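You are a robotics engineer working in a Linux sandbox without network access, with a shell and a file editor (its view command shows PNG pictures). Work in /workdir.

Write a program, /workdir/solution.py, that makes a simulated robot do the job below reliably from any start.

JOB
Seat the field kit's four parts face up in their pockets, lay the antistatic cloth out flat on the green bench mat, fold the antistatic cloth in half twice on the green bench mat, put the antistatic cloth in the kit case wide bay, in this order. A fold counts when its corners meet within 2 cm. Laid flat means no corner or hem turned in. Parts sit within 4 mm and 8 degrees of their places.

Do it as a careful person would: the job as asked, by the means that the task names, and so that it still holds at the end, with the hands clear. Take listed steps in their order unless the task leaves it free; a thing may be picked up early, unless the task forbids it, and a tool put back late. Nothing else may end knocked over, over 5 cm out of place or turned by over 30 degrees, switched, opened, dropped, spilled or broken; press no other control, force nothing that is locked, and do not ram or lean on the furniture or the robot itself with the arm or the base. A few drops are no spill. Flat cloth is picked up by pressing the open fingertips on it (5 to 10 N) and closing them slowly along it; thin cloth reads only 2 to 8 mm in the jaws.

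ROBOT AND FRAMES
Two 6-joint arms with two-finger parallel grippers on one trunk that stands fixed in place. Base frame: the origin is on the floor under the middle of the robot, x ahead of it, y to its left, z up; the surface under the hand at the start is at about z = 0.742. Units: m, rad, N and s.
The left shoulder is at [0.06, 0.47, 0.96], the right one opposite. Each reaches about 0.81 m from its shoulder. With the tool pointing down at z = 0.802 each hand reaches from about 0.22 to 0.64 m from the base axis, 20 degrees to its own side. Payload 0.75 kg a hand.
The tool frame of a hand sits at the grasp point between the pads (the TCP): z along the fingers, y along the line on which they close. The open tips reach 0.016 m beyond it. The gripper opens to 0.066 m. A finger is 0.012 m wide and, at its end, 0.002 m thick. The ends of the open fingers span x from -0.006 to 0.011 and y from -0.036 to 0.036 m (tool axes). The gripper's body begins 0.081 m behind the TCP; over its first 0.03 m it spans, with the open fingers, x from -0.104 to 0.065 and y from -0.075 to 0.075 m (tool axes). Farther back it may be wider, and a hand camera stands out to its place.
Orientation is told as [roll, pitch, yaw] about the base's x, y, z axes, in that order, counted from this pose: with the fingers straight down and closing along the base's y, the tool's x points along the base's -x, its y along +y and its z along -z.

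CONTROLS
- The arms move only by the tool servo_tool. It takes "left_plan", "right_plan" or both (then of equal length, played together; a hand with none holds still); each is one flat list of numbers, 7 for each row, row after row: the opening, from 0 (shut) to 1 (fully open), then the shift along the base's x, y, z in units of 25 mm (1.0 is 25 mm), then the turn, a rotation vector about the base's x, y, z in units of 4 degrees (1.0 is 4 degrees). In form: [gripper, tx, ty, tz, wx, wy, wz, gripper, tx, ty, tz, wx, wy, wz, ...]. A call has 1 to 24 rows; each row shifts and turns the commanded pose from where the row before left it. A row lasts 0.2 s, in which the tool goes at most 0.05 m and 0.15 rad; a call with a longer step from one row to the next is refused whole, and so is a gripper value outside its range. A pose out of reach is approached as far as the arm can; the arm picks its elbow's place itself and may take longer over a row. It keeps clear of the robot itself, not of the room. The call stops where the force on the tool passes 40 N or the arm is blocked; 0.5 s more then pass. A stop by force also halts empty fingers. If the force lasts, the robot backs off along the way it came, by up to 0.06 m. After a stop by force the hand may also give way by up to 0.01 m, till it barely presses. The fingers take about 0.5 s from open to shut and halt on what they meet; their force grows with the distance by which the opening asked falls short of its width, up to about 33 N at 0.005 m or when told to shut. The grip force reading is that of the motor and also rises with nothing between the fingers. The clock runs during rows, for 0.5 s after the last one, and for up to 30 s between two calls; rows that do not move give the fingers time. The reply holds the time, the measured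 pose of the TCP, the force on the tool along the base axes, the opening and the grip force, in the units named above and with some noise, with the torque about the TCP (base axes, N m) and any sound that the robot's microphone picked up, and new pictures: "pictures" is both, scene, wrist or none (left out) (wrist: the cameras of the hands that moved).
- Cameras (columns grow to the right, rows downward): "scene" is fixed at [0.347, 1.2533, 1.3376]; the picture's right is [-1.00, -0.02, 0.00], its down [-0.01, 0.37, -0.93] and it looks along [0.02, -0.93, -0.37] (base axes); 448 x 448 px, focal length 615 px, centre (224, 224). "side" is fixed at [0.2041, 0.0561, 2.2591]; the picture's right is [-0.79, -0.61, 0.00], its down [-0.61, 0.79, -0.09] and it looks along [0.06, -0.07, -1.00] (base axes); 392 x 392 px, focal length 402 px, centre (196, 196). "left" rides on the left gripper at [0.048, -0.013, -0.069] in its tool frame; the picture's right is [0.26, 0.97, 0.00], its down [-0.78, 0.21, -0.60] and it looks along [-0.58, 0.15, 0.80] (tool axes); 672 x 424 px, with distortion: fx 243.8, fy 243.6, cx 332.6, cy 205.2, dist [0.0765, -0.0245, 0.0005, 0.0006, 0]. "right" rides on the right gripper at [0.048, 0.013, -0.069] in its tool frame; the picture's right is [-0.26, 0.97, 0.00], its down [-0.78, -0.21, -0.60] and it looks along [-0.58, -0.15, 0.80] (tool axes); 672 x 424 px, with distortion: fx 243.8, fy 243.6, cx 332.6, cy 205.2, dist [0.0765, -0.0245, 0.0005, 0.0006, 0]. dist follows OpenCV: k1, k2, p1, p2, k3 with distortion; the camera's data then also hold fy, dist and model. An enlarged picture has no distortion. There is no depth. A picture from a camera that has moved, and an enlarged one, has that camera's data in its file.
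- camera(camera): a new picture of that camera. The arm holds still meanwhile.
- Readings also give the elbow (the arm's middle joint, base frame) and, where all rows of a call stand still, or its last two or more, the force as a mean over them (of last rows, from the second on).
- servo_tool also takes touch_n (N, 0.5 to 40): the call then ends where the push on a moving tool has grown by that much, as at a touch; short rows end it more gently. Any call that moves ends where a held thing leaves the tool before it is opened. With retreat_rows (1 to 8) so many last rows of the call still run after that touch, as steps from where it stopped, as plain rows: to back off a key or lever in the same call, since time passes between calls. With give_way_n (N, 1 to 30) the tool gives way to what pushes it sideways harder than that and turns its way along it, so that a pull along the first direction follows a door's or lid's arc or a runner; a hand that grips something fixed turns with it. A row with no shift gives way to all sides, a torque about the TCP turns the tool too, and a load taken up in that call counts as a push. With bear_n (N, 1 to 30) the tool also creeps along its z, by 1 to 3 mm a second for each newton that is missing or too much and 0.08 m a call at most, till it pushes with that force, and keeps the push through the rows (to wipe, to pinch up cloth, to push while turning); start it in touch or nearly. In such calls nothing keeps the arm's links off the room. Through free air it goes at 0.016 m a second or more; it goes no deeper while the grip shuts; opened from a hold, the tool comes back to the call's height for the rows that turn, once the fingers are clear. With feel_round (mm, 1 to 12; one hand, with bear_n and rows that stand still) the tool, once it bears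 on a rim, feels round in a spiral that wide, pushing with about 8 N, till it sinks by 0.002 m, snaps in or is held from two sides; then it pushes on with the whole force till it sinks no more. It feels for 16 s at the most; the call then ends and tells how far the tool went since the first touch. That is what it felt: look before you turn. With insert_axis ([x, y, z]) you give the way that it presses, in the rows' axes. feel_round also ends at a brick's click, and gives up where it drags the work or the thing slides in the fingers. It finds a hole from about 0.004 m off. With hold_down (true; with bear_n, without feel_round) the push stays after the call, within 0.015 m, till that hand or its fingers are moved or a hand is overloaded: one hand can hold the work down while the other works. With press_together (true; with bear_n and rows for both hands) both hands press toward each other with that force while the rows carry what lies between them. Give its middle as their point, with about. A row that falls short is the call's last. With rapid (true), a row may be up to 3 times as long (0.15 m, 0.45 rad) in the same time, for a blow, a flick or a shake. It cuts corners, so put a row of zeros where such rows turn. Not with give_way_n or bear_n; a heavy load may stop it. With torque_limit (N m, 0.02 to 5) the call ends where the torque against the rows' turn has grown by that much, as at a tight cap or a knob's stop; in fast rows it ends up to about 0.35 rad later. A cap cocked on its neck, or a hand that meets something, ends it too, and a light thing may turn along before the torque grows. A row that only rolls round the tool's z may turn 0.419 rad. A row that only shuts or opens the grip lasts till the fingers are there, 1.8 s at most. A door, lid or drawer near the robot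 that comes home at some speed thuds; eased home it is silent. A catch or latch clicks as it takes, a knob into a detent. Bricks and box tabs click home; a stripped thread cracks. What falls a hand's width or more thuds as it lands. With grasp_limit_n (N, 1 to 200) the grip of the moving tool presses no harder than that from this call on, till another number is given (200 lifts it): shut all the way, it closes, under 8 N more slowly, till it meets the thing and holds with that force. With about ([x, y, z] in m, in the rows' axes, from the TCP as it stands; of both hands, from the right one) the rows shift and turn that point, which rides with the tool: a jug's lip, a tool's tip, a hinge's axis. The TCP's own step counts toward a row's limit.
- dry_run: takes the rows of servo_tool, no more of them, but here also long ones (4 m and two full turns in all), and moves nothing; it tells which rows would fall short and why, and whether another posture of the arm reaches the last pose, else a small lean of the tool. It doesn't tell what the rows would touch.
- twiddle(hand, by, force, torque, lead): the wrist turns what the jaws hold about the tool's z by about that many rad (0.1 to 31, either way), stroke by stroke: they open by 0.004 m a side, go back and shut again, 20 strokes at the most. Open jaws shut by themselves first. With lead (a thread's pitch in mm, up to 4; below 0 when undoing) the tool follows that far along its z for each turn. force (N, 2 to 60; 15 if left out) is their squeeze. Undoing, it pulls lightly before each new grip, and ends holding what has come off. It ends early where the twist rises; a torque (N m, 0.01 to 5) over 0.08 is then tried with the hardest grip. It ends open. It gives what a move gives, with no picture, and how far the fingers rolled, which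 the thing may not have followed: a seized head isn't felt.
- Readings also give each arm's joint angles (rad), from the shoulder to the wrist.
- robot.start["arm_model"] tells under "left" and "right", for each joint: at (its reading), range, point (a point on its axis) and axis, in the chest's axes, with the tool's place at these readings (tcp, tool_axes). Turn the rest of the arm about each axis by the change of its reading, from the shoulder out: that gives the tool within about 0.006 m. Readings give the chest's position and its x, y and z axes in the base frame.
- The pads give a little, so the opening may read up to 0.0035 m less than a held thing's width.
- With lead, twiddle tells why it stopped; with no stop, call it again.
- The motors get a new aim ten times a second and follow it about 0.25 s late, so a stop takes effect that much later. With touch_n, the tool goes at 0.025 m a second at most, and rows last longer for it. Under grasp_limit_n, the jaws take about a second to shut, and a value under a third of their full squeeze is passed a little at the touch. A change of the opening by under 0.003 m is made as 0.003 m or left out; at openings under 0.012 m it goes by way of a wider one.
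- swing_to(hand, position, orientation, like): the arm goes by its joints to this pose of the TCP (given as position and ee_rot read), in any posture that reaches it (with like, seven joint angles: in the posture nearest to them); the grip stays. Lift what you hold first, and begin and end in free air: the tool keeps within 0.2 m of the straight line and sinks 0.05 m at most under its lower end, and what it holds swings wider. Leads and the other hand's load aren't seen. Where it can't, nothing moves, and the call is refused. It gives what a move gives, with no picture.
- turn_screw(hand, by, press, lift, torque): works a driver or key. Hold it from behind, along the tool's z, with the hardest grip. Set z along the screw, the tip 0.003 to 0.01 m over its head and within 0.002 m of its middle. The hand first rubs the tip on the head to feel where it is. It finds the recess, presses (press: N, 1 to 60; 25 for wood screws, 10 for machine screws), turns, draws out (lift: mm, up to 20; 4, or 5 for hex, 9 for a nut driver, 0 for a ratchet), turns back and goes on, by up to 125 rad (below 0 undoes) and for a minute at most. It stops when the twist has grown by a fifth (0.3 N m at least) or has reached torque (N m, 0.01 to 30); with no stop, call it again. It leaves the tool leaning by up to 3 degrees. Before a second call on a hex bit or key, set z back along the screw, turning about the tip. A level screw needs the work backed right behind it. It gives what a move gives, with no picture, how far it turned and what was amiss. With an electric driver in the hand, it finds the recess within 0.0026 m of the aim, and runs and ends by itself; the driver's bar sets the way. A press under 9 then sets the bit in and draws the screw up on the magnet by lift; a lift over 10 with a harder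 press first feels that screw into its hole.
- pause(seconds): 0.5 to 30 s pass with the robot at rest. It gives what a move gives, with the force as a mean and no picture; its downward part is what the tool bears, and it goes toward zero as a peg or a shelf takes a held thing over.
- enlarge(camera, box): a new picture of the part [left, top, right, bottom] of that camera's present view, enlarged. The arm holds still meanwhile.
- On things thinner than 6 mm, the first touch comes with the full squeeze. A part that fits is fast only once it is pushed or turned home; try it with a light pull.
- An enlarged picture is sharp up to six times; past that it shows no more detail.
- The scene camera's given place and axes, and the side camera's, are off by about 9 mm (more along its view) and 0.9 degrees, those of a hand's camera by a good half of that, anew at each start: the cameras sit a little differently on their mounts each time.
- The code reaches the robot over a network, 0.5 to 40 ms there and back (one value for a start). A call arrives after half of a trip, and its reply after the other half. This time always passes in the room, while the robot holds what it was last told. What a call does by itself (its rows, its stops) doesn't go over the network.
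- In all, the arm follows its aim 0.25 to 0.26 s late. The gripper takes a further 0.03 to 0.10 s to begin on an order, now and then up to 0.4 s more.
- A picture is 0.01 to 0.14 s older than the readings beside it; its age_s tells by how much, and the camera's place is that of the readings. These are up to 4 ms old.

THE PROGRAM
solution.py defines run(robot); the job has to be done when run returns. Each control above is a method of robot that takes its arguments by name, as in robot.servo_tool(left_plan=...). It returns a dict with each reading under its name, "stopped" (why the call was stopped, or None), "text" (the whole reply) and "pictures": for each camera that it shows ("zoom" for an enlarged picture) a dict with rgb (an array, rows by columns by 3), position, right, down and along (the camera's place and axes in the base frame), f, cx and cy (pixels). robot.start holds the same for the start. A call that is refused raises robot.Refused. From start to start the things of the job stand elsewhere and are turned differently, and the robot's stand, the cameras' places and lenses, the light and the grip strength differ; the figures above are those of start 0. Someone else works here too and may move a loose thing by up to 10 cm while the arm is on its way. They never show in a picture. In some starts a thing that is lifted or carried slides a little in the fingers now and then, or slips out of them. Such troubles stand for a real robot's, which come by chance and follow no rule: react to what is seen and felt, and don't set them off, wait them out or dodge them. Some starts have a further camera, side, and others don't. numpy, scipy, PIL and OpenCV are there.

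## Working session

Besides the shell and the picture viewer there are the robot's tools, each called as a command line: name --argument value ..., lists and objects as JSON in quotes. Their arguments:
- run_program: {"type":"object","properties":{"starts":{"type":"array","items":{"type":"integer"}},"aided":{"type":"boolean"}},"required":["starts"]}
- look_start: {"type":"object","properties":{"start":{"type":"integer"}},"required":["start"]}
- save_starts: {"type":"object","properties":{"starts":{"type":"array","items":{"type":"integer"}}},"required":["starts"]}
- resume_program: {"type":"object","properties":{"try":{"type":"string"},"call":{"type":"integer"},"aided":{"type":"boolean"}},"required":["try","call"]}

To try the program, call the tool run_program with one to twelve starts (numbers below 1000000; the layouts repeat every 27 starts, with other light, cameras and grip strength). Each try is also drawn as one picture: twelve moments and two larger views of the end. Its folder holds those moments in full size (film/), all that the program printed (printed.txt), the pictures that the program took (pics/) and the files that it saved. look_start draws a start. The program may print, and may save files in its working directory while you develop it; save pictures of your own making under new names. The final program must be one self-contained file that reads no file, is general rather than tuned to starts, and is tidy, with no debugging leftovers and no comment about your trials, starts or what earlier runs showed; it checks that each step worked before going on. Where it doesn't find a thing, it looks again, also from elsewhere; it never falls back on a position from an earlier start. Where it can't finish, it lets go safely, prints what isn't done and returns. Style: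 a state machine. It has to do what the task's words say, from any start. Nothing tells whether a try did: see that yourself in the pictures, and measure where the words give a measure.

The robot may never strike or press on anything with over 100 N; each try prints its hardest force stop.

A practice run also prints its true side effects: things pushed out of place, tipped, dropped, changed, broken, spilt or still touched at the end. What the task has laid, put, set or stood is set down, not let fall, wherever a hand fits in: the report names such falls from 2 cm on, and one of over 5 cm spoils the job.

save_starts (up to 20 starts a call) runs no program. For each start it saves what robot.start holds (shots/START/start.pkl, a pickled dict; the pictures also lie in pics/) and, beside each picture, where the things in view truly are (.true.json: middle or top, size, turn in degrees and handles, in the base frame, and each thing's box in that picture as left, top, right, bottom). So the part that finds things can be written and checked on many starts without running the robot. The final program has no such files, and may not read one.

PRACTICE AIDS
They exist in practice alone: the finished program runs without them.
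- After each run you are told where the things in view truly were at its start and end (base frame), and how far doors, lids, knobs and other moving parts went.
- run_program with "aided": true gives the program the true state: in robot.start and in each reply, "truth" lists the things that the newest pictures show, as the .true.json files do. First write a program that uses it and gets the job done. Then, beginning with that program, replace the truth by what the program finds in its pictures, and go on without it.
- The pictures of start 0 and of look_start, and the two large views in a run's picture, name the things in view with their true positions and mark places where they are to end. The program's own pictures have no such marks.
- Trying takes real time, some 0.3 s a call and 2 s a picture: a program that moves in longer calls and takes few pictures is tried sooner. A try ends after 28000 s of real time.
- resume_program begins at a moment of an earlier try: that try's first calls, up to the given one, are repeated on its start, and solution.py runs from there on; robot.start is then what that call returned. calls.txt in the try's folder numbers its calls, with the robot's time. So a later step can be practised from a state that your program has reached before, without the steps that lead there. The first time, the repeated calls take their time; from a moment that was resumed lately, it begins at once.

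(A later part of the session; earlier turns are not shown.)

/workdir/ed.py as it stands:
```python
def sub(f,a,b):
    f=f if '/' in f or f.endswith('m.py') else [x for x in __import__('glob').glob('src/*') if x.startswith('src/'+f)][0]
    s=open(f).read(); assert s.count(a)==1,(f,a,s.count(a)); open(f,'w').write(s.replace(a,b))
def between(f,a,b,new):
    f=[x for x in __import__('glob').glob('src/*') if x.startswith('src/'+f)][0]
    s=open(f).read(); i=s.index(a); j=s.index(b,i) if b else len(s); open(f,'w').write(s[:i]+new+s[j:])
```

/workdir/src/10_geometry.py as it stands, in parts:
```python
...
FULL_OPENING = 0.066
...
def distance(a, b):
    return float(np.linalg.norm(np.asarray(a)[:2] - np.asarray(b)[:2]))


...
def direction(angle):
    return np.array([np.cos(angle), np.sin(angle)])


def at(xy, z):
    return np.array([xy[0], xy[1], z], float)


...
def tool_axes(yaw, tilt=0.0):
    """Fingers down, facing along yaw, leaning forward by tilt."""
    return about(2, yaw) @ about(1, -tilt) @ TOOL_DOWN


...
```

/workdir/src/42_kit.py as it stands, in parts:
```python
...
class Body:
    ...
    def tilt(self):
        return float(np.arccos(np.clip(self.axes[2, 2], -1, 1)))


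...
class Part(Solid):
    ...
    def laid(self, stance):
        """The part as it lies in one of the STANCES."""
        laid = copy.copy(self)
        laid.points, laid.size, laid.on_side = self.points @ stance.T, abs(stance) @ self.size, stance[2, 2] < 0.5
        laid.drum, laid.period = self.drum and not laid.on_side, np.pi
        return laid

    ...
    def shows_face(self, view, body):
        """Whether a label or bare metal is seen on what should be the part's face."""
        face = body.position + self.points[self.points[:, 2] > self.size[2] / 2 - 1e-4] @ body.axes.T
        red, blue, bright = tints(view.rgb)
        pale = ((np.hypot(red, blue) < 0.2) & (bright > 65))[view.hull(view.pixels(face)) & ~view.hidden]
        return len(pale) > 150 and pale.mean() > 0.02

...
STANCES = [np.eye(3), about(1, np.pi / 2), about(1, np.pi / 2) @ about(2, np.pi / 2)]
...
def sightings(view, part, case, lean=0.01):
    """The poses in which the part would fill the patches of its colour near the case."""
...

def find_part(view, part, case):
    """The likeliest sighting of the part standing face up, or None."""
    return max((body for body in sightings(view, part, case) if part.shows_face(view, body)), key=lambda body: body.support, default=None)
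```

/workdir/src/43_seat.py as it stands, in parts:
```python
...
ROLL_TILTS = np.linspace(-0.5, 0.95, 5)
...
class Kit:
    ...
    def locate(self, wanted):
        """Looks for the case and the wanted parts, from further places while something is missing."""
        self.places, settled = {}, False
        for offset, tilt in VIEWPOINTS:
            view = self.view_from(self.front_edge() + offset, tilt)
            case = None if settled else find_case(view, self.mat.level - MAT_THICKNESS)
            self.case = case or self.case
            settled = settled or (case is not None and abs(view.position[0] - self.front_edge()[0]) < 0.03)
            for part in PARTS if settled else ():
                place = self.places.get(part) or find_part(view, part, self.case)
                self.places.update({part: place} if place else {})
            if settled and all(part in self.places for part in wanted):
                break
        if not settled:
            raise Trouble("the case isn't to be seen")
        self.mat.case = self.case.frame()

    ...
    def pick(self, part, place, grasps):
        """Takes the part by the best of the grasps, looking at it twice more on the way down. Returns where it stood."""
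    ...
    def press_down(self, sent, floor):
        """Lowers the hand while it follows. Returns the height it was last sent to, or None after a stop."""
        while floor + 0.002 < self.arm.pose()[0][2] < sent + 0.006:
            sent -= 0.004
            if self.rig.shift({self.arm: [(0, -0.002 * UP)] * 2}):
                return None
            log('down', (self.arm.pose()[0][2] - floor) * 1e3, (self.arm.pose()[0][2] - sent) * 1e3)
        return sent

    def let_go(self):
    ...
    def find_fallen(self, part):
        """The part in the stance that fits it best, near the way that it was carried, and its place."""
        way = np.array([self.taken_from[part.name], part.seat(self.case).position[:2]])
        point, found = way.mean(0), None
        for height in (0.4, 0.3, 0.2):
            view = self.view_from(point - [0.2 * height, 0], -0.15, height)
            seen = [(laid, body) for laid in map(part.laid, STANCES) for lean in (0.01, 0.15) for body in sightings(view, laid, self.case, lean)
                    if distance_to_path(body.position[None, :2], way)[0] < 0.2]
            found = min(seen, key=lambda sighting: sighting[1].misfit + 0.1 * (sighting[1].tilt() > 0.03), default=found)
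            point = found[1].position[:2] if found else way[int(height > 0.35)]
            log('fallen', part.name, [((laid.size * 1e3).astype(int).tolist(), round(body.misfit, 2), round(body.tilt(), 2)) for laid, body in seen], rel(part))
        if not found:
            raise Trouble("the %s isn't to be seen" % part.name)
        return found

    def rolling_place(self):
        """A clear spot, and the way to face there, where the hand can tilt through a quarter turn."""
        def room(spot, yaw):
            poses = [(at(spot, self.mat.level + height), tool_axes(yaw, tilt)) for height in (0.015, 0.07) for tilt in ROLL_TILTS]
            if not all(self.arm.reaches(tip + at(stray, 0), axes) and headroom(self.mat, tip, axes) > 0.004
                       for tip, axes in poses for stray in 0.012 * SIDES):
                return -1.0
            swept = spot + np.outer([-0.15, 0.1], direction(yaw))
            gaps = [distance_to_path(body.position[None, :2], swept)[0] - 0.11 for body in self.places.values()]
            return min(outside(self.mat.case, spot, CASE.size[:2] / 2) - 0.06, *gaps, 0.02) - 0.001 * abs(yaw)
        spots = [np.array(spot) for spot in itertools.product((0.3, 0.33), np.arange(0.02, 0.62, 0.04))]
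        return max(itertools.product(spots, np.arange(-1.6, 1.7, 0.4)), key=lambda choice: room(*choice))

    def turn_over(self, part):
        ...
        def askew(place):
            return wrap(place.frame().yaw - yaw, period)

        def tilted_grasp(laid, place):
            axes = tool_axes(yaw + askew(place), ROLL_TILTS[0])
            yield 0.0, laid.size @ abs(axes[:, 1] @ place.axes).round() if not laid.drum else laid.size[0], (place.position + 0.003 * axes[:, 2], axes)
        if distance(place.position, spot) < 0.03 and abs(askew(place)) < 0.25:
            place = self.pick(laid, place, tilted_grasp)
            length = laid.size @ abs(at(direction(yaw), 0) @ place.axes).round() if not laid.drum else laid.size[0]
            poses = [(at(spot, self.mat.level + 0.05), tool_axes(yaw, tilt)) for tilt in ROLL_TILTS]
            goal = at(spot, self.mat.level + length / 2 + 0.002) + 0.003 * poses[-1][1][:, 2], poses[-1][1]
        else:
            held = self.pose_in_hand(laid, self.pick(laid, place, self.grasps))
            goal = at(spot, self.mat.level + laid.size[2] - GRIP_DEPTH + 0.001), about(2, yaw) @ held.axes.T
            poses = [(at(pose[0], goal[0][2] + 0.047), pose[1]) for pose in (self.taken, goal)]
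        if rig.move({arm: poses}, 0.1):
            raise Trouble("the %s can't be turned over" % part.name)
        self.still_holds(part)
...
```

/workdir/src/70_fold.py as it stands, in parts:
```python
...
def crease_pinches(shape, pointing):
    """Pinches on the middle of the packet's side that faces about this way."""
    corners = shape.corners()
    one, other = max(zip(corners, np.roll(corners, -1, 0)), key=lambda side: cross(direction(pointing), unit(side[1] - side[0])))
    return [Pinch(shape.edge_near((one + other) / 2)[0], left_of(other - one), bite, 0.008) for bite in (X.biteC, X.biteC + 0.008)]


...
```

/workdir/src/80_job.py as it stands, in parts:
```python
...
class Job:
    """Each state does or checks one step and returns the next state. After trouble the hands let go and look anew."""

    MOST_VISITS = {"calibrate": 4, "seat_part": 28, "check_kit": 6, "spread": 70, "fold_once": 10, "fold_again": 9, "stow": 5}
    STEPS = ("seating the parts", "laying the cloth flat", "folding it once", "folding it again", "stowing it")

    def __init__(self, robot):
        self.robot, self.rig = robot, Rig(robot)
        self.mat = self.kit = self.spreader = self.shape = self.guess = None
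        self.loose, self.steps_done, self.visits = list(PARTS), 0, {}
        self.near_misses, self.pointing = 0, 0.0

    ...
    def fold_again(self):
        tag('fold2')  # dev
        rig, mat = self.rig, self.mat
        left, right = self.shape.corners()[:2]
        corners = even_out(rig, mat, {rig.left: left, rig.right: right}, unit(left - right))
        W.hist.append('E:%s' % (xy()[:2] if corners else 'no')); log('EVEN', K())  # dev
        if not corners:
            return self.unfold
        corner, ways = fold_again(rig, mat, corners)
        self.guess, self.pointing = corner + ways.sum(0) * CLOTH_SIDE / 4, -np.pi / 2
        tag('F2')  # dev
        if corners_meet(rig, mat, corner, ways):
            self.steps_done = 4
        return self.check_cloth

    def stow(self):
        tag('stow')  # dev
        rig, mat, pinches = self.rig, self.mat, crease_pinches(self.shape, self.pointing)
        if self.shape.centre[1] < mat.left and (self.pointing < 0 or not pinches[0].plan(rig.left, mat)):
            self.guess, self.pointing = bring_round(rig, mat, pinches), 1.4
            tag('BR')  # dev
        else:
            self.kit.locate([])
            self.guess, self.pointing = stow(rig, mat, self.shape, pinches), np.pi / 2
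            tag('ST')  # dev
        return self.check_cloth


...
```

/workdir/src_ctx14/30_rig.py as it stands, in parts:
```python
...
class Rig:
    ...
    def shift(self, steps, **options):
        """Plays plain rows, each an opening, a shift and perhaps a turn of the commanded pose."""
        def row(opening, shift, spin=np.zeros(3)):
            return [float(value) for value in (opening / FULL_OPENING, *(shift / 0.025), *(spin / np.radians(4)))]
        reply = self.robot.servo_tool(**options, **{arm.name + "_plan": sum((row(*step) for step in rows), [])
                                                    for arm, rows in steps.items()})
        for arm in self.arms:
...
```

```bash
cd /workdir && cp -r src src_ctx15 && cat > e1.py <<'EOF'
from ed import *
sub('30','''        def row(opening, shift, spin=np.zeros(3)):
            return [float(value) for value in (opening / FULL_OPENING, *(shift / 0.025), *(spin / np.radians(4)))]
''','''        def row(opening, shift, spin=np.zeros(3)):
            share = 1 / max(np.linalg.norm(shift) / 0.025, np.linalg.norm(spin) / 0.14, 1)
            return [float(value) for value in (opening / FULL_OPENING, *(share * shift / 0.025), *(share * spin / np.radians(4)))]
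''')
sub('42','''def find_part(view, part, case):
    """The likeliest sighting of the part standing face up, or None."""
    return max((body for body in sightings(view, part, case) if part.shows_face(view, body)), key=lambda body: body.support, default=None)
''','''def find_part(view, part, case, may_have_fallen):
    """The likeliest sighting of the part standing face up, or None."""
    body = max((body for body in sightings(view, part, case) if part.shows_face(view, body)), key=lambda body: body.support, default=None)
    if body and may_have_fallen and any(
            distance(other.position, body.position) < 0.03 and other.misfit < 0.6 * body.misfit - 0.1
            for stance in STANCES[1:] for other in sightings(view, part.laid(stance), case)):
        return None
    return body
''')
sub('43','find_part(view, part, self.case)','find_part(view, part, self.case, part.name in self.taken_from)')
sub('43','''            found = min(seen, key=lambda sighting: sighting[1].misfit + 0.1 * (sighting[1].tilt() > 0.03), default=found)
''','''            found = min(seen, key=lambda sighting: sighting[1].misfit + 0.1 * (sighting[1].tilt() > 0.03) + 40 / sighting[1].support,
                        default=found)
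''')
sub('43','''np.arange(0.02, 0.62, 0.04))]
        return max(itertools.product(spots, np.arange(-1.6, 1.7, 0.4)), key=lambda choice: room(*choice))''','''np.arange(-0.06, 0.5, 0.04))]
        return max(itertools.product(spots, np.arange(-0.8, 0.9, 0.4)), key=lambda choice: room(*choice))''')
between('43','''        def tilted_grasp(laid, place):''','''            poses = [(at(spot, self.mat.level + 0.05)''','''        def extent(place, way):
            return laid.size[0] if laid.drum else laid.size @ abs(way @ place.axes).round()

        def tilted_grasp(_, place):
            axes = tool_axes(yaw + askew(place), ROLL_TILTS[0])
            yield 0.0, extent(place, axes[:, 1]), (place.position + 0.003 * axes[:, 2], axes)
        if distance(place.position, spot) < 0.03 and abs(askew(place)) < 0.25:
            length = extent(self.pick(laid, place, tilted_grasp), at(direction(yaw), 0))
''')
sub('80','''"spread": 70, "fold_once": 10, "fold_again": 9, "stow": 5}''','''"turn_part_over": 10, "spread": 70,
                   "fold_once": 10, "fold_again": 9, "stow": 14}''')
sub('80','''self.near_misses, self.pointing = 0, 0.0''','''self.near_misses, self.stowings, self.pointing = 0, 0, 0.0''')
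sub('80','''                return None
            return self.stow
''','''                return None
            if self.stowings < 5:
                return self.stow
''')
sub('80','''            self.steps_done = 4
''','''            self.steps_done, self.stowings = 4, 0
''')
sub('80','''        rig, mat, pinches = self.rig, self.mat, crease_pinches(self.shape, self.pointing)
''','''        rig, mat, pinches = self.rig, self.mat, crease_pinches(self.shape, self.pointing)
        self.stowings += 1
''')
EOF
cat ed.py; python e1.py; sed -n '/def turn_over/,$p' src/43_seat.py; cat j1m.py; sh b.sh j1m.py; python chk.py
```

```text
def sub(f,a,b):
    f=f if '/' in f or f.endswith('m.py') else [x for x in __import__('glob').glob('src/*') if x.startswith('src/'+f)][0]
    s=open(f).read(); assert s.count(a)==1,(f,a,s.count(a)); open(f,'w').write(s.replace(a,b))
def between(f,a,b,new):
    f=[x for x in __import__('glob').glob('src/*') if x.startswith('src/'+f)][0]
    s=open(f).read(); i=s.index(a); j=s.index(b,i) if b else len(s); open(f,'w').write(s[:i]+new+s[j:])
    def turn_over(self, part):
        """One step towards standing a fallen part face up: it is brought to a clear spot, or there rolled onto its next side."""
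        rig, arm = self.rig, self.arm
        laid, place = self.find_fallen(part)
        spot, yaw = self.rolling_place()
        period = np.pi if laid.on_side else 1e-6 if laid.drum else np.pi / 2
        log('roll at', spot, yaw, place.position, place.frame().yaw)

        def askew(place):
            return wrap(place.frame().yaw - yaw, period)

        def extent(place, way):
            return laid.size[0] if laid.drum else laid.size @ abs(way @ place.axes).round()

        def tilted_grasp(_, place):
            axes = tool_axes(yaw + askew(place), ROLL_TILTS[0])
            yield 0.0, extent(place, axes[:, 1]), (place.position + 0.003 * axes[:, 2], axes)
        if distance(place.position, spot) < 0.03 and abs(askew(place)) < 0.25:
            length = extent(self.pick(laid, place, tilted_grasp), at(direction(yaw), 0))
            poses = [(at(spot, self.mat.level + 0.05), tool_axes(yaw, tilt)) for tilt in ROLL_TILTS]
            goal = at(spot, self.mat.level + length / 2 + 0.002) + 0.003 * poses[-1][1][:, 2], poses[-1][1]
        else:
            held = self.pose_in_hand(laid, self.pick(laid, place, self.grasps))
            goal = at(spot, self.mat.level + laid.size[2] - GRIP_DEPTH + 0.001), about(2, yaw) @ held.axes.T
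            poses = [(at(pose[0], goal[0][2] + 0.047), pose[1]) for pose in (self.taken, goal)]
        if rig.move({arm: poses}, 0.1):
            raise Trouble("the %s can't be turned over" % part.name)
        self.still_holds(part)
        rig.settle({arm: (goal[0] + 0.012 * UP, goal[1])}, 0.002, 3)
        rig.move({arm: [goal]}, touch_n=12)
        self.taken_from[part.name] = spot
        self.let_go()
        rig.travel({arm: (at(spot, self.mat.level + 0.12), tool_axes(yaw))})
class DevJob(Job):
    MOST_VISITS=dict(Job.MOST_VISITS,spread=22,fold_once=3,fold_again=3,stow=4)
def run(robot):
    import traceback
    W.robot=robot=Logged(robot); W.hist=[]; W.mat=None; job=DevJob(robot)
    try: job.run()
    except Exception as e: log(traceback.format_exc()); W.hist.append('EXC '+repr(e)[:90])
    print(round(robot.t),*W.hist); saved(job.rig,W.mat)
undefined resumed in run
unused: ['glance', 'guarded', 'peek', 'run']
X missing set()
```

run_program --starts '[40,41,42,43,44,45,46,47,48,49,50,51]' --aided true

```text
start 40: the program ran to its end; ended at 772 s after 683 calls; force stops 0; side effects: none; picture: runs/084_start40/film.png
truly, at the start (base frame, m): strap tester middle [0.311, 0.242, 0.757], turned -88.0 degrees; earthing block middle [0.332, 0.414, 0.759], turned -90.0 degrees; fuse pack middle [0.299, 0.345, 0.757], turned -122.0 degrees; cord reel middle [0.316, 0.172, 0.756], turned -90.0 degrees; antistatic cloth middle [0.479, -0.472, 0.757], its own corners [[0.373, -0.465, 0.741], [0.496, -0.429, 0.741], [0.53, -0.574, 0.741], [0.436, -0.572, 0.747]], 28% lying open; green bench mat top [0.5, -0.09, 0.742], turned -90.0 degrees; kit case wide bay top [0.565, 0.272, 0.744], turned -90.0 degrees; kit case middle [0.528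, 0.272, 0.753], turned -180.0 degrees
truly, at the end (base frame, m): strap tester middle [0.417, 0.347, 0.765], turned -1.0 degrees; earthing block middle [0.416, 0.289, 0.767], turned -90.0 degrees; fuse pack middle [0.417, 0.247, 0.765], turned -180.0 degrees; cord reel middle [0.417, 0.197, 0.764], turned -47.0 degrees; antistatic cloth middle [0.566, 0.269, 0.748], its own corners [[0.643, 0.168, 0.746], [0.644, 0.169, 0.745], [0.648, 0.205, 0.757], [0.645, 0.197, 0.749]], 28% lying open; green bench mat top [0.5, -0.09, 0.742], turned -90.0 degrees; kit case wide bay top [0.565, 0.272, 0.744], turned -90.0 degrees; red tape gun middle [0.484, 0.595, 0.769], turned 8.0 degrees; kit case middle [0.529, 0.272, 0.753], turned 180.0 degrees
truly, parts that move: shipping carton right bottom flap turns from 90 (shut) to 0 (open) degrees: -0 at the start, -0 to -0 on the way, -0 at the end; shipping carton right wall turns from 90 (shut) to 0 (open) degrees: 2 at the start, 2 to 2 on the way, 2 at the end; shipping carton back bottom flap turns from 90 (shut) to 0 (open) degrees: 0 at the start, 0 to 0 on the way, 0 at the end; shipping carton back wall turns from 90 (shut) to 0 (open) degrees: 178 at the start, 178 to 178 on the way, 178 at the end; shipping carton right top flap turns from 90 (shut) to 0 (open) degrees: -0 at the start, -0 to -0 on the way, -0 at the end
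seat_part: the cord reel slipped out of the fingers
done
772 P5 h2 d3 k5 h9 F1:[8, 30] E:[12, 14] F2:16/19 BR:16/19 ST:37/39

start 41: the program ran to its end; ended at 1176 s after 1043 calls; force stops 1, the hardest at 40 N; side effects: none; picture: runs/084_start41/film.png
truly, at the start (base frame, m): strap tester middle [0.306, 0.25, 0.757], turned -99.0 degrees; earthing block middle [0.303, 0.337, 0.759], turned -164.0 degrees; fuse pack middle [0.292, 0.463, 0.757], turned -109.0 degrees; cord reel middle [0.316, 0.172, 0.756], turned -90.0 degrees; antistatic cloth middle [0.554, -0.474, 0.758], its own corners [[0.439, -0.484, 0.741], [0.516, -0.416, 0.741], [0.648, -0.538, 0.741], [0.559, -0.508, 0.785]], 30% lying open; green bench mat top [0.5, -0.09, 0.742], turned -90.0 degrees; kit case wide bay top [0.565, 0.272, 0.744], turned -90.0 degrees; kit case middle [0.528, 0.272, 0.753], turned -180.0 degrees
truly, at the end (base frame, m): strap tester middle [0.417, 0.348, 0.765], turned 0.0 degrees; earthing block middle [0.416, 0.29, 0.767], turned -90.0 degrees; fuse pack middle [0.416, 0.248, 0.765], turned 180.0 degrees; cord reel middle [0.417, 0.198, 0.764], turned -50.0 degrees; antistatic cloth middle [0.576, 0.287, 0.75], its own corners [[0.658, 0.212, 0.758], [0.662, 0.204, 0.75], [0.664, 0.201, 0.745], [0.658, 0.228, 0.759]], 25% lying open; green bench mat top [0.5, -0.09, 0.742], turned -90.0 degrees; kit case wide bay top [0.565, 0.273, 0.744], turned -90.0 degrees; red tape gun middle [0.484, 0.595, 0.769], turned 8.0 degrees
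truly, parts that move: shipping carton right bottom flap turns from 90 (shut) to 0 (open) degrees: -0 at the start, -0 to -0 on the way, -0 at the end; shipping carton right wall turns from 90 (shut) to 0 (open) degrees: 2 at the start, 2 to 2 on the way, 2 at the end; shipping carton back bottom flap turns from 90 (shut) to 0 (open) degrees: 0 at the start, 0 to 0 on the way, 0 at the end; shipping carton back wall turns from 90 (shut) to 0 (open) degrees: 178 at the start, 178 to 178 on the way, 178 at the end; shipping carton right top flap turns from 90 (shut) to 0 (open) degrees: -0 at the start, -0 to -0 on the way, -0 at the end; shipping carton back top flap turns from 90 (shut) to 0 (open) degrees: 0 at the start, 0 to 0 on the way, 0 at the end
done
1176 P4 h2 d2 d3 d3 k6 d3 k3 s3 d5 h8 h8 h8 h9 F1:[3, 4] E:[3, 4] F2:16/19 BR:25/28 ST:28/31

start 42: the program ran to its end; ended at 829 s after 756 calls; force stops 0; side effects: none; picture: runs/084_start42/film.png
truly, at the start (base frame, m): strap tester middle [0.433, 0.44, 0.757], turned 127.0 degrees; earthing block middle [0.303, 0.289, 0.759], turned -92.0 degrees; fuse pack middle [0.315, 0.428, 0.757], turned 168.0 degrees; cord reel middle [0.319, 0.181, 0.756], turned 135.0 degrees; antistatic cloth middle [0.525, -0.394, 0.758], its own corners [[0.406, -0.391, 0.741], [0.524, -0.341, 0.741], [0.601, -0.467, 0.741], [0.533, -0.441, 0.784]], 25% lying open; green bench mat top [0.5, -0.09, 0.742], turned -90.0 degrees; kit case wide bay top [0.565, 0.272, 0.744], turned -90.0 degrees; kit case middle [0.528, 0.272, 0.753], turned -180.0 degrees
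truly, at the end (base frame, m): strap tester middle [0.416, 0.347, 0.765], turned 180.0 degrees; earthing block middle [0.417, 0.29, 0.767], turned -90.0 degrees; fuse pack middle [0.416, 0.247, 0.765], turned 180.0 degrees; cord reel middle [0.416, 0.198, 0.764], turned 171.0 degrees; antistatic cloth middle [0.564, 0.275, 0.749], its own corners [[0.629, 0.177, 0.75], [0.621, 0.193, 0.751], [0.641, 0.181, 0.75], [0.617, 0.193, 0.754]], 25% lying open; green bench mat top [0.5, -0.09, 0.742], turned -90.0 degrees; kit case wide bay top [0.565, 0.272, 0.744], turned -90.0 degrees; red tape gun middle [0.484, 0.595, 0.769], turned 8.0 degrees
truly, parts that move: shipping carton right bottom flap turns from 90 (shut) to 0 (open) degrees: -0 at the start, -0 to -0 on the way, -0 at the end; shipping carton right wall turns from 90 (shut) to 0 (open) degrees: 2 at the start, 2 to 2 on the way, 2 at the end; shipping carton back bottom flap turns from 90 (shut) to 0 (open) degrees: 0 at the start, 0 to 0 on the way, 0 at the end; shipping carton back wall turns from 90 (shut) to 0 (open) degrees: 178 at the start, 178 to 178 on the way, 178 at the end; shipping carton right top flap turns from 90 (shut) to 0 (open) degrees: -0 at the start, -0 to -0 on the way, -0 at the end; shipping carton back top flap turns from 90 (shut) to 0 (open) degrees: 0 at the start, 0 to 0 on the way, 0 at the end
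seat_part: the earthing block slipped out of the fingers
done
829 P5 h2 d3 k4 h9 b9 h9 F1:[21, 43] E:[6, 15] F2:21/21 BR:25/25 ST:27/27

start 43: the program ran to its end; ended at 835 s after 767 calls; force stops 0; side effects: none; picture: runs/084_start43/film.png
truly, at the start (base frame, m): strap tester middle [0.347, 0.232, 0.757], turned -86.0 degrees; earthing block middle [0.361, 0.359, 0.759], turned -35.0 degrees; fuse pack middle [0.368, 0.448, 0.757], turned 132.0 degrees; cord reel middle [0.357, 0.157, 0.756], turned -164.0 degrees; antistatic cloth middle [0.479, -0.503, 0.758], its own corners [[0.369, -0.473, 0.741], [0.478, -0.444, 0.741], [0.548, -0.602, 0.741], [0.445, -0.567, 0.751]], 27% lying open; green bench mat top [0.55, -0.09, 0.742], turned -90.0 degrees; kit case wide bay top [0.615, 0.272, 0.744], turned -90.0 degrees; kit case middle [0.578, 0.272, 0.753], turned -180.0 degrees
truly, at the end (base frame, m): strap tester middle [0.462, 0.345, 0.765], turned -1.0 degrees; earthing block middle [0.463, 0.286, 0.767], turned 0.0 degrees; fuse pack middle [0.463, 0.245, 0.765], turned 180.0 degrees; cord reel middle [0.463, 0.194, 0.764], turned -123.0 degrees; antistatic cloth middle [0.61, 0.267, 0.748], its own corners [[0.681, 0.176, 0.753], [0.685, 0.172, 0.756], [0.695, 0.193, 0.752], [0.681, 0.176, 0.745]], 26% lying open; green bench mat top [0.55, -0.09, 0.742], turned -90.0 degrees; kit case wide bay top [0.61, 0.269, 0.744], turned -90.0 degrees; red tape gun middle [0.534, 0.595, 0.769], turned 8.0 degrees
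truly, parts that move: shipping carton right bottom flap turns from 90 (shut) to 0 (open) degrees: -0 at the start, -0 to -0 on the way, -0 at the end; shipping carton right wall turns from 90 (shut) to 0 (open) degrees: 2 at the start, 2 to 2 on the way, 2 at the end; shipping carton back bottom flap turns from 90 (shut) to 0 (open) degrees: 0 at the start, 0 to 0 on the way, 0 at the end; shipping carton back wall turns from 90 (shut) to 0 (open) degrees: 178 at the start, 178 to 178 on the way, 178 at the end; shipping carton right top flap turns from 90 (shut) to 0 (open) degrees: -0 at the start, -0 to -0 on the way, -0 at the end; shipping carton back top flap turns from 90 (shut) to 0 (open) degrees: 0 at the start, 0 to 0 on the way, 0 at the end
done
835 P4 h2 d3 k5 h9 b9 F1:[18, 23] E:[9, 12] F2:8/12 BR:11/12 ST:23/24

start 44: the program ran to its end; ended at 678 s after 634 calls; force stops 0; side effects: none; picture: runs/084_start44/film.png
truly, at the start (base frame, m): strap tester middle [0.313, 0.3, 0.757], turned -85.0 degrees; earthing block middle [0.413, 0.451, 0.759], turned -77.0 degrees; fuse pack middle [0.301, 0.373, 0.757], turned -8.0 degrees; cord reel middle [0.312, 0.185, 0.756], turned -99.0 degrees; antistatic cloth middle [0.45, -0.503, 0.758], its own corners [[0.319, -0.489, 0.741], [0.443, -0.444, 0.741], [0.526, -0.598, 0.741], [0.433, -0.604, 0.741]], 27% lying open; green bench mat top [0.5, -0.09, 0.742], turned -90.0 degrees; kit case wide bay top [0.565, 0.272, 0.744], turned -90.0 degrees; kit case middle [0.528, 0.272, 0.753], turned -180.0 degrees
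truly, at the end (base frame, m): strap tester middle [0.416, 0.347, 0.765], turned 0.0 degrees; earthing block middle [0.416, 0.289, 0.767], turned -90.0 degrees; fuse pack middle [0.417, 0.247, 0.765], turned 0.0 degrees; cord reel middle [0.418, 0.197, 0.764], turned -53.0 degrees; antistatic cloth middle [0.577, 0.274, 0.75], its own corners [[0.672, 0.206, 0.745], [0.671, 0.202, 0.745], [0.672, 0.211, 0.751], [0.668, 0.212, 0.754]], 25% lying open; green bench mat top [0.5, -0.09, 0.742], turned -90.0 degrees; kit case wide bay top [0.565, 0.272, 0.744], turned -90.0 degrees; red tape gun middle [0.484, 0.595, 0.769], turned 8.0 degrees
truly, parts that move: shipping carton right bottom flap turns from 90 (shut) to 0 (open) degrees: -0 at the start, -0 to -0 on the way, -0 at the end; shipping carton right wall turns from 90 (shut) to 0 (open) degrees: 2 at the start, 2 to 2 on the way, 2 at the end; shipping carton right top flap turns from 90 (shut) to 0 (open) degrees: -0 at the start, -0 to -0 on the way, -0 at the end; shipping carton back wall turns from 90 (shut) to 0 (open) degrees: 178 at the start, 178 to 178 on the way, 178 at the end; shipping carton back bottom flap turns from 90 (shut) to 0 (open) degrees: 0 at the start, 0 to 0 on the way, 0 at the end; shipping carton back top flap turns from 90 (shut) to 0 (open) degrees: 0 at the start, 0 to 0 on the way, 0 at the end
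done
678 P4 h2 d3 h8 h9 F1:[7, 26] E:[10, 11] F2:9/13 BR:11/14 ST:10/14

start 45: the program ran to its end; ended at 1306 s after 1123 calls; force stops 1, the hardest at 40 N; side effects: none; picture: runs/084_start45/film.png
truly, at the start (base frame, m): strap tester middle [0.308, 0.228, 0.757], turned -104.0 degrees; earthing block middle [0.322, 0.442, 0.759], turned -69.0 degrees; fuse pack middle [0.337, 0.372, 0.757], turned -119.0 degrees; cord reel middle [0.325, 0.155, 0.756], turned 120.0 degrees; antistatic cloth middle [0.444, -0.499, 0.756], its own corners [[0.314, -0.501, 0.741], [0.42, -0.44, 0.741], [0.522, -0.579, 0.741], [0.445, -0.599, 0.744]], 28% lying open; green bench mat top [0.501, -0.09, 0.742], turned -90.0 degrees; kit case wide bay top [0.565, 0.272, 0.744], turned -90.0 degrees; kit case middle [0.528, 0.272, 0.753], turned -180.0 degrees
truly, at the end (base frame, m): strap tester middle [0.416, 0.347, 0.765], turned 0.0 degrees; earthing block middle [0.417, 0.288, 0.767], turned -90.0 degrees; fuse pack middle [0.416, 0.247, 0.765], turned -180.0 degrees; cord reel middle [0.417, 0.196, 0.764], turned 167.0 degrees; antistatic cloth middle [0.563, 0.267, 0.748], its own corners [[0.641, 0.189, 0.753], [0.637, 0.175, 0.745], [0.635, 0.175, 0.747], [0.632, 0.175, 0.754]], 26% lying open; green bench mat top [0.501, -0.09, 0.742], turned -90.0 degrees; kit case wide bay top [0.565, 0.272, 0.744], turned -90.0 degrees; red tape gun middle [0.484, 0.595, 0.769], turned 8.0 degrees; kit case middle [0.528, 0.272, 0.753], turned -180.0 degrees
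truly, parts that move: shipping carton right bottom flap turns from 90 (shut) to 0 (open) degrees: -0 at the start, -0 to -0 on the way, -0 at the end; shipping carton right wall turns from 90 (shut) to 0 (open) degrees: 2 at the start, 2 to 2 on the way, 2 at the end; shipping carton back bottom flap turns from 90 (shut) to 0 (open) degrees: 0 at the start, 0 to 0 on the way, 0 at the end; shipping carton back wall turns from 90 (shut) to 0 (open) degrees: 178 at the start, 178 to 178 on the way, 178 at the end; shipping carton right top flap turns from 90 (shut) to 0 (open) degrees: -0 at the start, -0 to -0 on the way, -0 at the end; shipping carton back top flap turns from 90 (shut) to 0 (open) degrees: 0 at the start, 0 to 0 on the way, 0 at the end
spread: the cloth slipped out of a hand
done
1306 P4 h2 d4 h9 b9 h2 d3 k5 h5 s4 k3 d4 h7 k5 h5 h9 F1:[28, 39] E:[2, 15] F2:8/14 BR:10/15 ST:17/17

start 46: the program ran to its end; ended at 1839 s after 1506 calls; force stops 0; side effects: none; picture: runs/084_start46/film.png
truly, at the start (base frame, m): strap tester middle [0.308, 0.267, 0.757], turned 107.0 degrees; earthing block middle [0.324, 0.346, 0.759], turned 73.0 degrees; fuse pack middle [0.438, 0.433, 0.757], turned 172.0 degrees; cord reel middle [0.303, 0.174, 0.756], turned -107.0 degrees; antistatic cloth middle [0.487, -0.505, 0.758], its own corners [[0.385, -0.493, 0.741], [0.493, -0.459, 0.741], [0.542, -0.602, 0.741], [0.463, -0.61, 0.741]], 25% lying open; green bench mat top [0.501, -0.09, 0.742], turned -90.0 degrees; kit case wide bay top [0.565, 0.272, 0.744], turned -90.0 degrees; kit case middle [0.528, 0.272, 0.753], turned -180.0 degrees
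truly, at the end (base frame, m): strap tester middle [0.415, 0.346, 0.765], turned -180.0 degrees; earthing block middle [0.416, 0.288, 0.767], turned 90.0 degrees; fuse pack middle [0.416, 0.246, 0.765], turned -180.0 degrees; cord reel middle [0.416, 0.196, 0.764], turned -64.0 degrees; antistatic cloth middle [0.466, -0.08, 0.746], its own corners [[0.303, -0.256, 0.746], [0.296, 0.072, 0.743], [0.625, 0.056, 0.746], [0.59, -0.22, 0.745]], 88% lying open; green bench mat top [0.501, -0.09, 0.742], turned -90.0 degrees; kit case wide bay top [0.564, 0.272, 0.744], turned -90.0 degrees; red tape gun middle [0.484, 0.595, 0.769], turned 8.0 degrees; kit case middle [0.528, 0.272, 0.753], turned -180.0 degrees
truly, parts that move: shipping carton right bottom flap turns from 90 (shut) to 0 (open) degrees: -0 at the start, -0 to -0 on the way, -0 at the end; shipping carton right wall turns from 90 (shut) to 0 (open) degrees: 2 at the start, 2 to 2 on the way, 2 at the end; shipping carton right top flap turns from 90 (shut) to 0 (open) degrees: -0 at the start, -0 to -0 on the way, -0 at the end; shipping carton back wall turns from 90 (shut) to 0 (open) degrees: 178 at the start, 178 to 178 on the way, 178 at the end; shipping carton back top flap turns from 90 (shut) to 0 (open) degrees: 0 at the start, 0 to 0 on the way, 0 at the end; shipping carton back bottom flap turns from 90 (shut) to 0 (open) degrees: 0 at the start, 0 to 0 on the way, 0 at the end
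seat_part: the strap tester isn't where it was
not done: laying the cloth flat, folding it once, folding it again, stowing it
1838 P5 h2 d3 k5 h9 h9 b9 F1:[14, 29] E:[8, 8] F2:7/9 BR:11/14 u3 d3 d4 d6 k4 d3 s4 k3 d3 k3 s5 k5 h5 s4 k5 h6 h9 h8

start 47: the program ran to its end; ended at 796 s after 728 calls; force stops 0; side effects: none; picture: runs/084_start47/film.png
truly, at the start (base frame, m): strap tester middle [0.322, 0.195, 0.757], turned -92.0 degrees; earthing block middle [0.295, 0.272, 0.759], turned -55.0 degrees; fuse pack middle [0.299, 0.373, 0.757], turned 107.0 degrees; cord reel middle [0.297, 0.135, 0.756], turned -95.0 degrees; antistatic cloth middle [0.451, -0.492, 0.757], its own corners [[0.338, -0.521, 0.741], [0.443, -0.442, 0.741], [0.536, -0.563, 0.741], [0.442, -0.655, 0.741]], 32% lying open; green bench mat top [0.5, -0.14, 0.742], turned -90.0 degrees; kit case wide bay top [0.565, 0.222, 0.744], turned -90.0 degrees; kit case middle [0.528, 0.222, 0.753], turned -180.0 degrees
truly, at the end (base frame, m): strap tester middle [0.418, 0.296, 0.765], turned 0.0 degrees; earthing block middle [0.417, 0.238, 0.767], turned 1.0 degrees; fuse pack middle [0.418, 0.197, 0.765], turned -180.0 degrees; cord reel middle [0.417, 0.147, 0.764], turned -45.0 degrees; antistatic cloth middle [0.561, 0.22, 0.748], its own corners [[0.636, 0.129, 0.745], [0.633, 0.149, 0.762], [0.634, 0.124, 0.747], [0.636, 0.127, 0.747]], 26% lying open; green bench mat top [0.5, -0.14, 0.742], turned -90.0 degrees; kit case wide bay top [0.565, 0.222, 0.744], turned -90.0 degrees; red tape gun middle [0.484, 0.545, 0.769], turned 8.0 degrees; shipping carton right wall middle [0.425, 0.755, 0.744], turned to 2.0 degrees (shut 90.0, open 0.0)
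truly, parts that move: shipping carton right bottom flap turns from 90 (shut) to 0 (open) degrees: -0 at the start, -0 to -0 on the way, -0 at the end; shipping carton back bottom flap turns from 90 (shut) to 0 (open) degrees: 0 at the start, 0 to 0 on the way, 0 at the end; shipping carton right wall turns from 90 (shut) to 0 (open) degrees: 2 at the start, 2 to 2 on the way, 2 at the end; shipping carton back wall turns from 90 (shut) to 0 (open) degrees: 178 at the start, 178 to 178 on the way, 178 at the end; shipping carton right top flap turns from 90 (shut) to 0 (open) degrees: -0 at the start, -0 to -0 on the way, -0 at the end; shipping carton back top flap turns from 90 (shut) to 0 (open) degrees: 0 at the start, 0 to 0 on the way, 0 at the end
seat_part: the fuse pack isn't where it was
done
796 P5 h3 d3 k3 d4 h9 b9 F1:[30, 59] E:[2, 7] F2:9/18 BR:14/21 ST:25/29

start 48: the program ran to its end; ended at 792 s after 738 calls; force stops 0; side effects: none; picture: runs/084_start48/film.png
truly, at the start (base frame, m): strap tester middle [0.325, 0.282, 0.757], turned -80.0 degrees; earthing block middle [0.39, 0.448, 0.759], turned 42.0 degrees; fuse pack middle [0.322, 0.362, 0.757], turned -1.0 degrees; cord reel middle [0.311, 0.203, 0.756], turned -166.0 degrees; antistatic cloth middle [0.443, -0.431, 0.759], its own corners [[0.315, -0.424, 0.741], [0.45, -0.376, 0.741], [0.51, -0.525, 0.741], [0.421, -0.514, 0.759]], 24% lying open; green bench mat top [0.5, -0.09, 0.742], turned -90.0 degrees; kit case wide bay top [0.565, 0.272, 0.744], turned -90.0 degrees; kit case middle [0.528, 0.272, 0.753], turned -180.0 degrees
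truly, at the end (base frame, m): strap tester middle [0.417, 0.345, 0.765], turned -1.0 degrees; earthing block middle [0.417, 0.287, 0.767], turned 90.0 degrees; fuse pack middle [0.418, 0.246, 0.765], turned 0.0 degrees; cord reel middle [0.417, 0.197, 0.764], turned -118.0 degrees; antistatic cloth middle [0.563, 0.268, 0.748], its own corners [[0.649, 0.194, 0.751], [0.63, 0.172, 0.746], [0.638, 0.177, 0.75], [0.635, 0.179, 0.747]], 27% lying open; green bench mat top [0.5, -0.09, 0.742], turned -90.0 degrees; kit case wide bay top [0.565, 0.271, 0.744], turned -90.0 degrees; red tape gun middle [0.484, 0.595, 0.769], turned 8.0 degrees
truly, parts that move: shipping carton right bottom flap turns from 90 (shut) to 0 (open) degrees: -0 at the start, -0 to -0 on the way, -0 at the end; shipping carton right wall turns from 90 (shut) to 0 (open) degrees: 2 at the start, 2 to 2 on the way, 2 at the end; shipping carton right top flap turns from 90 (shut) to 0 (open) degrees: -0 at the start, -0 to -0 on the way, -0 at the end; shipping carton back wall turns from 90 (shut) to 0 (open) degrees: 178 at the start, 178 to 178 on the way, 178 at the end; shipping carton back bottom flap turns from 90 (shut) to 0 (open) degrees: 0 at the start, 0 to 0 on the way, 0 at the end; shipping carton back top flap turns from 90 (shut) to 0 (open) degrees: 0 at the start, 0 to 0 on the way, 0 at the end
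fold_again: the strip's end can't be taken up
done
792 P4 h2 d3 k5 h9 F1:[7, 65] E:[9, 16] f4 E:[3, 11] F2:15/15 BR:22/23 ST:29/29

start 49: the program ran to its end; ended at 1914 s after 1631 calls; force stops 1, the hardest at 40 N; side effects: none; picture: runs/084_start49/film.png
truly, at the start (base frame, m): strap tester middle [0.312, 0.269, 0.757], turned -84.0 degrees; earthing block middle [0.315, 0.352, 0.759], turned -95.0 degrees; fuse pack middle [0.333, 0.435, 0.757], turned -135.0 degrees; cord reel middle [0.321, 0.154, 0.756], turned 140.0 degrees; antistatic cloth middle [0.437, -0.452, 0.759], its own corners [[0.309, -0.453, 0.741], [0.409, -0.384, 0.743], [0.512, -0.541, 0.741], [0.422, -0.552, 0.741]], 25% lying open; green bench mat top [0.501, -0.09, 0.742], turned -90.0 degrees; kit case wide bay top [0.565, 0.272, 0.744], turned -90.0 degrees; kit case middle [0.528, 0.272, 0.753], turned -180.0 degrees
truly, at the end (base frame, m): strap tester middle [0.412, 0.346, 0.765], turned 0.0 degrees; earthing block middle [0.412, 0.287, 0.767], turned -90.0 degrees; fuse pack middle [0.412, 0.246, 0.765], turned -180.0 degrees; cord reel middle [0.413, 0.195, 0.764], turned -171.0 degrees; antistatic cloth middle [0.559, 0.273, 0.748], its own corners [[0.639, 0.207, 0.764], [0.62, 0.176, 0.747], [0.634, 0.184, 0.752], [0.636, 0.176, 0.745]], 26% lying open; green bench mat top [0.501, -0.09, 0.742], turned -90.0 degrees; kit case wide bay top [0.561, 0.272, 0.744], turned -90.0 degrees; red tape gun middle [0.484, 0.595, 0.769], turned 8.0 degrees; kit case middle [0.524, 0.271, 0.753], turned -180.0 degrees
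truly, parts that move: shipping carton right bottom flap turns from 90 (shut) to 0 (open) degrees: -0 at the start, -0 to -0 on the way, -0 at the end; shipping carton right wall turns from 90 (shut) to 0 (open) degrees: 2 at the start, 2 to 2 on the way, 2 at the end; shipping carton back bottom flap turns from 90 (shut) to 0 (open) degrees: 0 at the start, 0 to 0 on the way, 0 at the end; shipping carton back wall turns from 90 (shut) to 0 (open) degrees: 178 at the start, 178 to 178 on the way, 178 at the end; shipping carton right top flap turns from 90 (shut) to 0 (open) degrees: -0 at the start, -0 to -0 on the way, -0 at the end; shipping carton back top flap turns from 90 (shut) to 0 (open) degrees: 0 at the start, 0 to 0 on the way, 0 at the end
done
1914 P4 h2 d3 h4 s5 k6 h9 b9 h9 h9 b9 F1:[22, 34] E:[7, 10] F2:12/13 BR:12/13 u3 s3 d3 h8 d3 d2 s3 d3 k5 h9 F1:[28, 36] E:[9, 32] F2:18/24 BR:22/29 ST:36/40

start 50: the program ran to its end; ended at 951 s after 842 calls; force stops 0; side effects: none; picture: runs/084_start50/film.png
truly, at the start (base frame, m): strap tester middle [0.32, 0.23, 0.757], turned -172.0 degrees; earthing block middle [0.325, 0.399, 0.759], turned 160.0 degrees; fuse pack middle [0.338, 0.455, 0.757], turned -173.0 degrees; cord reel middle [0.324, 0.147, 0.758], turned 8.0 degrees; antistatic cloth middle [0.494, -0.461, 0.758], its own corners [[0.376, -0.389, 0.741], [0.509, -0.391, 0.741], [0.543, -0.563, 0.741], [0.443, -0.569, 0.741]], 26% lying open; green bench mat top [0.501, -0.09, 0.742], turned -90.0 degrees; kit case wide bay top [0.565, 0.272, 0.744], turned -90.0 degrees; kit case middle [0.528, 0.272, 0.753], turned -180.0 degrees
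truly, at the end (base frame, m): strap tester middle [0.416, 0.348, 0.765], turned 180.0 degrees; earthing block middle [0.416, 0.29, 0.767], turned -180.0 degrees; fuse pack middle [0.418, 0.248, 0.765], turned 180.0 degrees; cord reel middle [0.417, 0.197, 0.764], turned 54.0 degrees; antistatic cloth middle [0.574, 0.285, 0.749], its own corners [[0.647, 0.207, 0.752], [0.646, 0.199, 0.751], [0.644, 0.193, 0.749], [0.651, 0.191, 0.745]], 26% lying open; green bench mat top [0.501, -0.09, 0.742], turned -90.0 degrees; kit case wide bay top [0.565, 0.272, 0.744], turned -90.0 degrees; red tape gun middle [0.484, 0.595, 0.769], turned 8.0 degrees; kit case middle [0.528, 0.273, 0.753], turned 180.0 degrees
truly, parts that move: shipping carton right bottom flap turns from 90 (shut) to 0 (open) degrees: -0 at the start, -0 to -0 on the way, -0 at the end; shipping carton right wall turns from 90 (shut) to 0 (open) degrees: 2 at the start, 2 to 2 on the way, 2 at the end; shipping carton back bottom flap turns from 90 (shut) to 0 (open) degrees: 0 at the start, 0 to 0 on the way, 0 at the end; shipping carton back wall turns from 90 (shut) to 0 (open) degrees: 178 at the start, 178 to 178 on the way, 178 at the end; shipping carton right top flap turns from 90 (shut) to 0 (open) degrees: -0 at the start, -0 to -0 on the way, -0 at the end; shipping carton back top flap turns from 90 (shut) to 0 (open) degrees: 0 at the start, 0 to 0 on the way, 0 at the end
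seat_part: the strap tester isn't where it was
done
951 P5 h2 d3 k3 d3 k6 h9 h9 h9 F1:[21, 32] E:[10, 11] F2:11/12 BR:17/18 ST:16/18

start 51: the program ran to its end; ended at 859 s after 766 calls; force stops 0; side effects: none; picture: runs/084_start51/film.png
truly, at the start (base frame, m): strap tester middle [0.326, 0.232, 0.757], turned -89.0 degrees; earthing block middle [0.307, 0.419, 0.759], turned -52.0 degrees; fuse pack middle [0.385, 0.385, 0.757], turned 179.0 degrees; cord reel middle [0.298, 0.139, 0.756], turned -84.0 degrees; antistatic cloth middle [0.484, -0.546, 0.758], its own corners [[0.375, -0.543, 0.741], [0.478, -0.487, 0.741], [0.545, -0.637, 0.741], [0.473, -0.641, 0.746]], 26% lying open; green bench mat top [0.5, -0.14, 0.742], turned -90.0 degrees; kit case wide bay top [0.565, 0.222, 0.744], turned -90.0 degrees; kit case middle [0.528, 0.222, 0.753], turned -180.0 degrees
truly, at the end (base frame, m): strap tester middle [0.417, 0.296, 0.765], turned 0.0 degrees; earthing block middle [0.418, 0.237, 0.767], turned 0.0 degrees; fuse pack middle [0.418, 0.196, 0.765], turned -180.0 degrees; cord reel middle [0.419, 0.145, 0.764], turned -38.0 degrees; antistatic cloth middle [0.568, 0.222, 0.748], its own corners [[0.654, 0.14, 0.745], [0.652, 0.137, 0.746], [0.645, 0.134, 0.748], [0.64, 0.15, 0.762]], 27% lying open; green bench mat top [0.5, -0.14, 0.742], turned -90.0 degrees; kit case wide bay top [0.565, 0.222, 0.744], turned -90.0 degrees; red tape gun middle [0.484, 0.545, 0.769], turned 8.0 degrees; shipping carton back bottom flap middle [0.337, 0.785, 0.751], turned to 0.0 degrees (shut 90.0, open 0.0); shipping carton right wall middle [0.425, 0.755, 0.744], turned to 2.0 degrees (shut 90.0, open 0.0)
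truly, parts that move: shipping carton back bottom flap turns from 90 (shut) to 0 (open) degrees: 0 at the start, 0 to 0 on the way, 0 at the end; shipping carton right wall turns from 90 (shut) to 0 (open) degrees: 2 at the start, 2 to 2 on the way, 2 at the end; shipping carton right bottom flap turns from 90 (shut) to 0 (open) degrees: -0 at the start, -0 to -0 on the way, -0 at the end; shipping carton right top flap turns from 90 (shut) to 0 (open) degrees: -0 at the start, -0 to -0 on the way, -0 at the end; shipping carton back wall turns from 90 (shut) to 0 (open) degrees: 178 at the start, 178 to 178 on the way, 178 at the end; shipping carton back top flap turns from 90 (shut) to 0 (open) degrees: 0 at the start, 0 to 0 on the way, 0 at the end
seat_part: the cord reel slipped out of the fingers
seat_part: the cord reel slipped out of the fingers
done
858 P6 h2 d3 k6 h8 h9 h9 F1:[16, 27] E:[6, 8] F2:10/20 BR:13/21 ST:18/24
```

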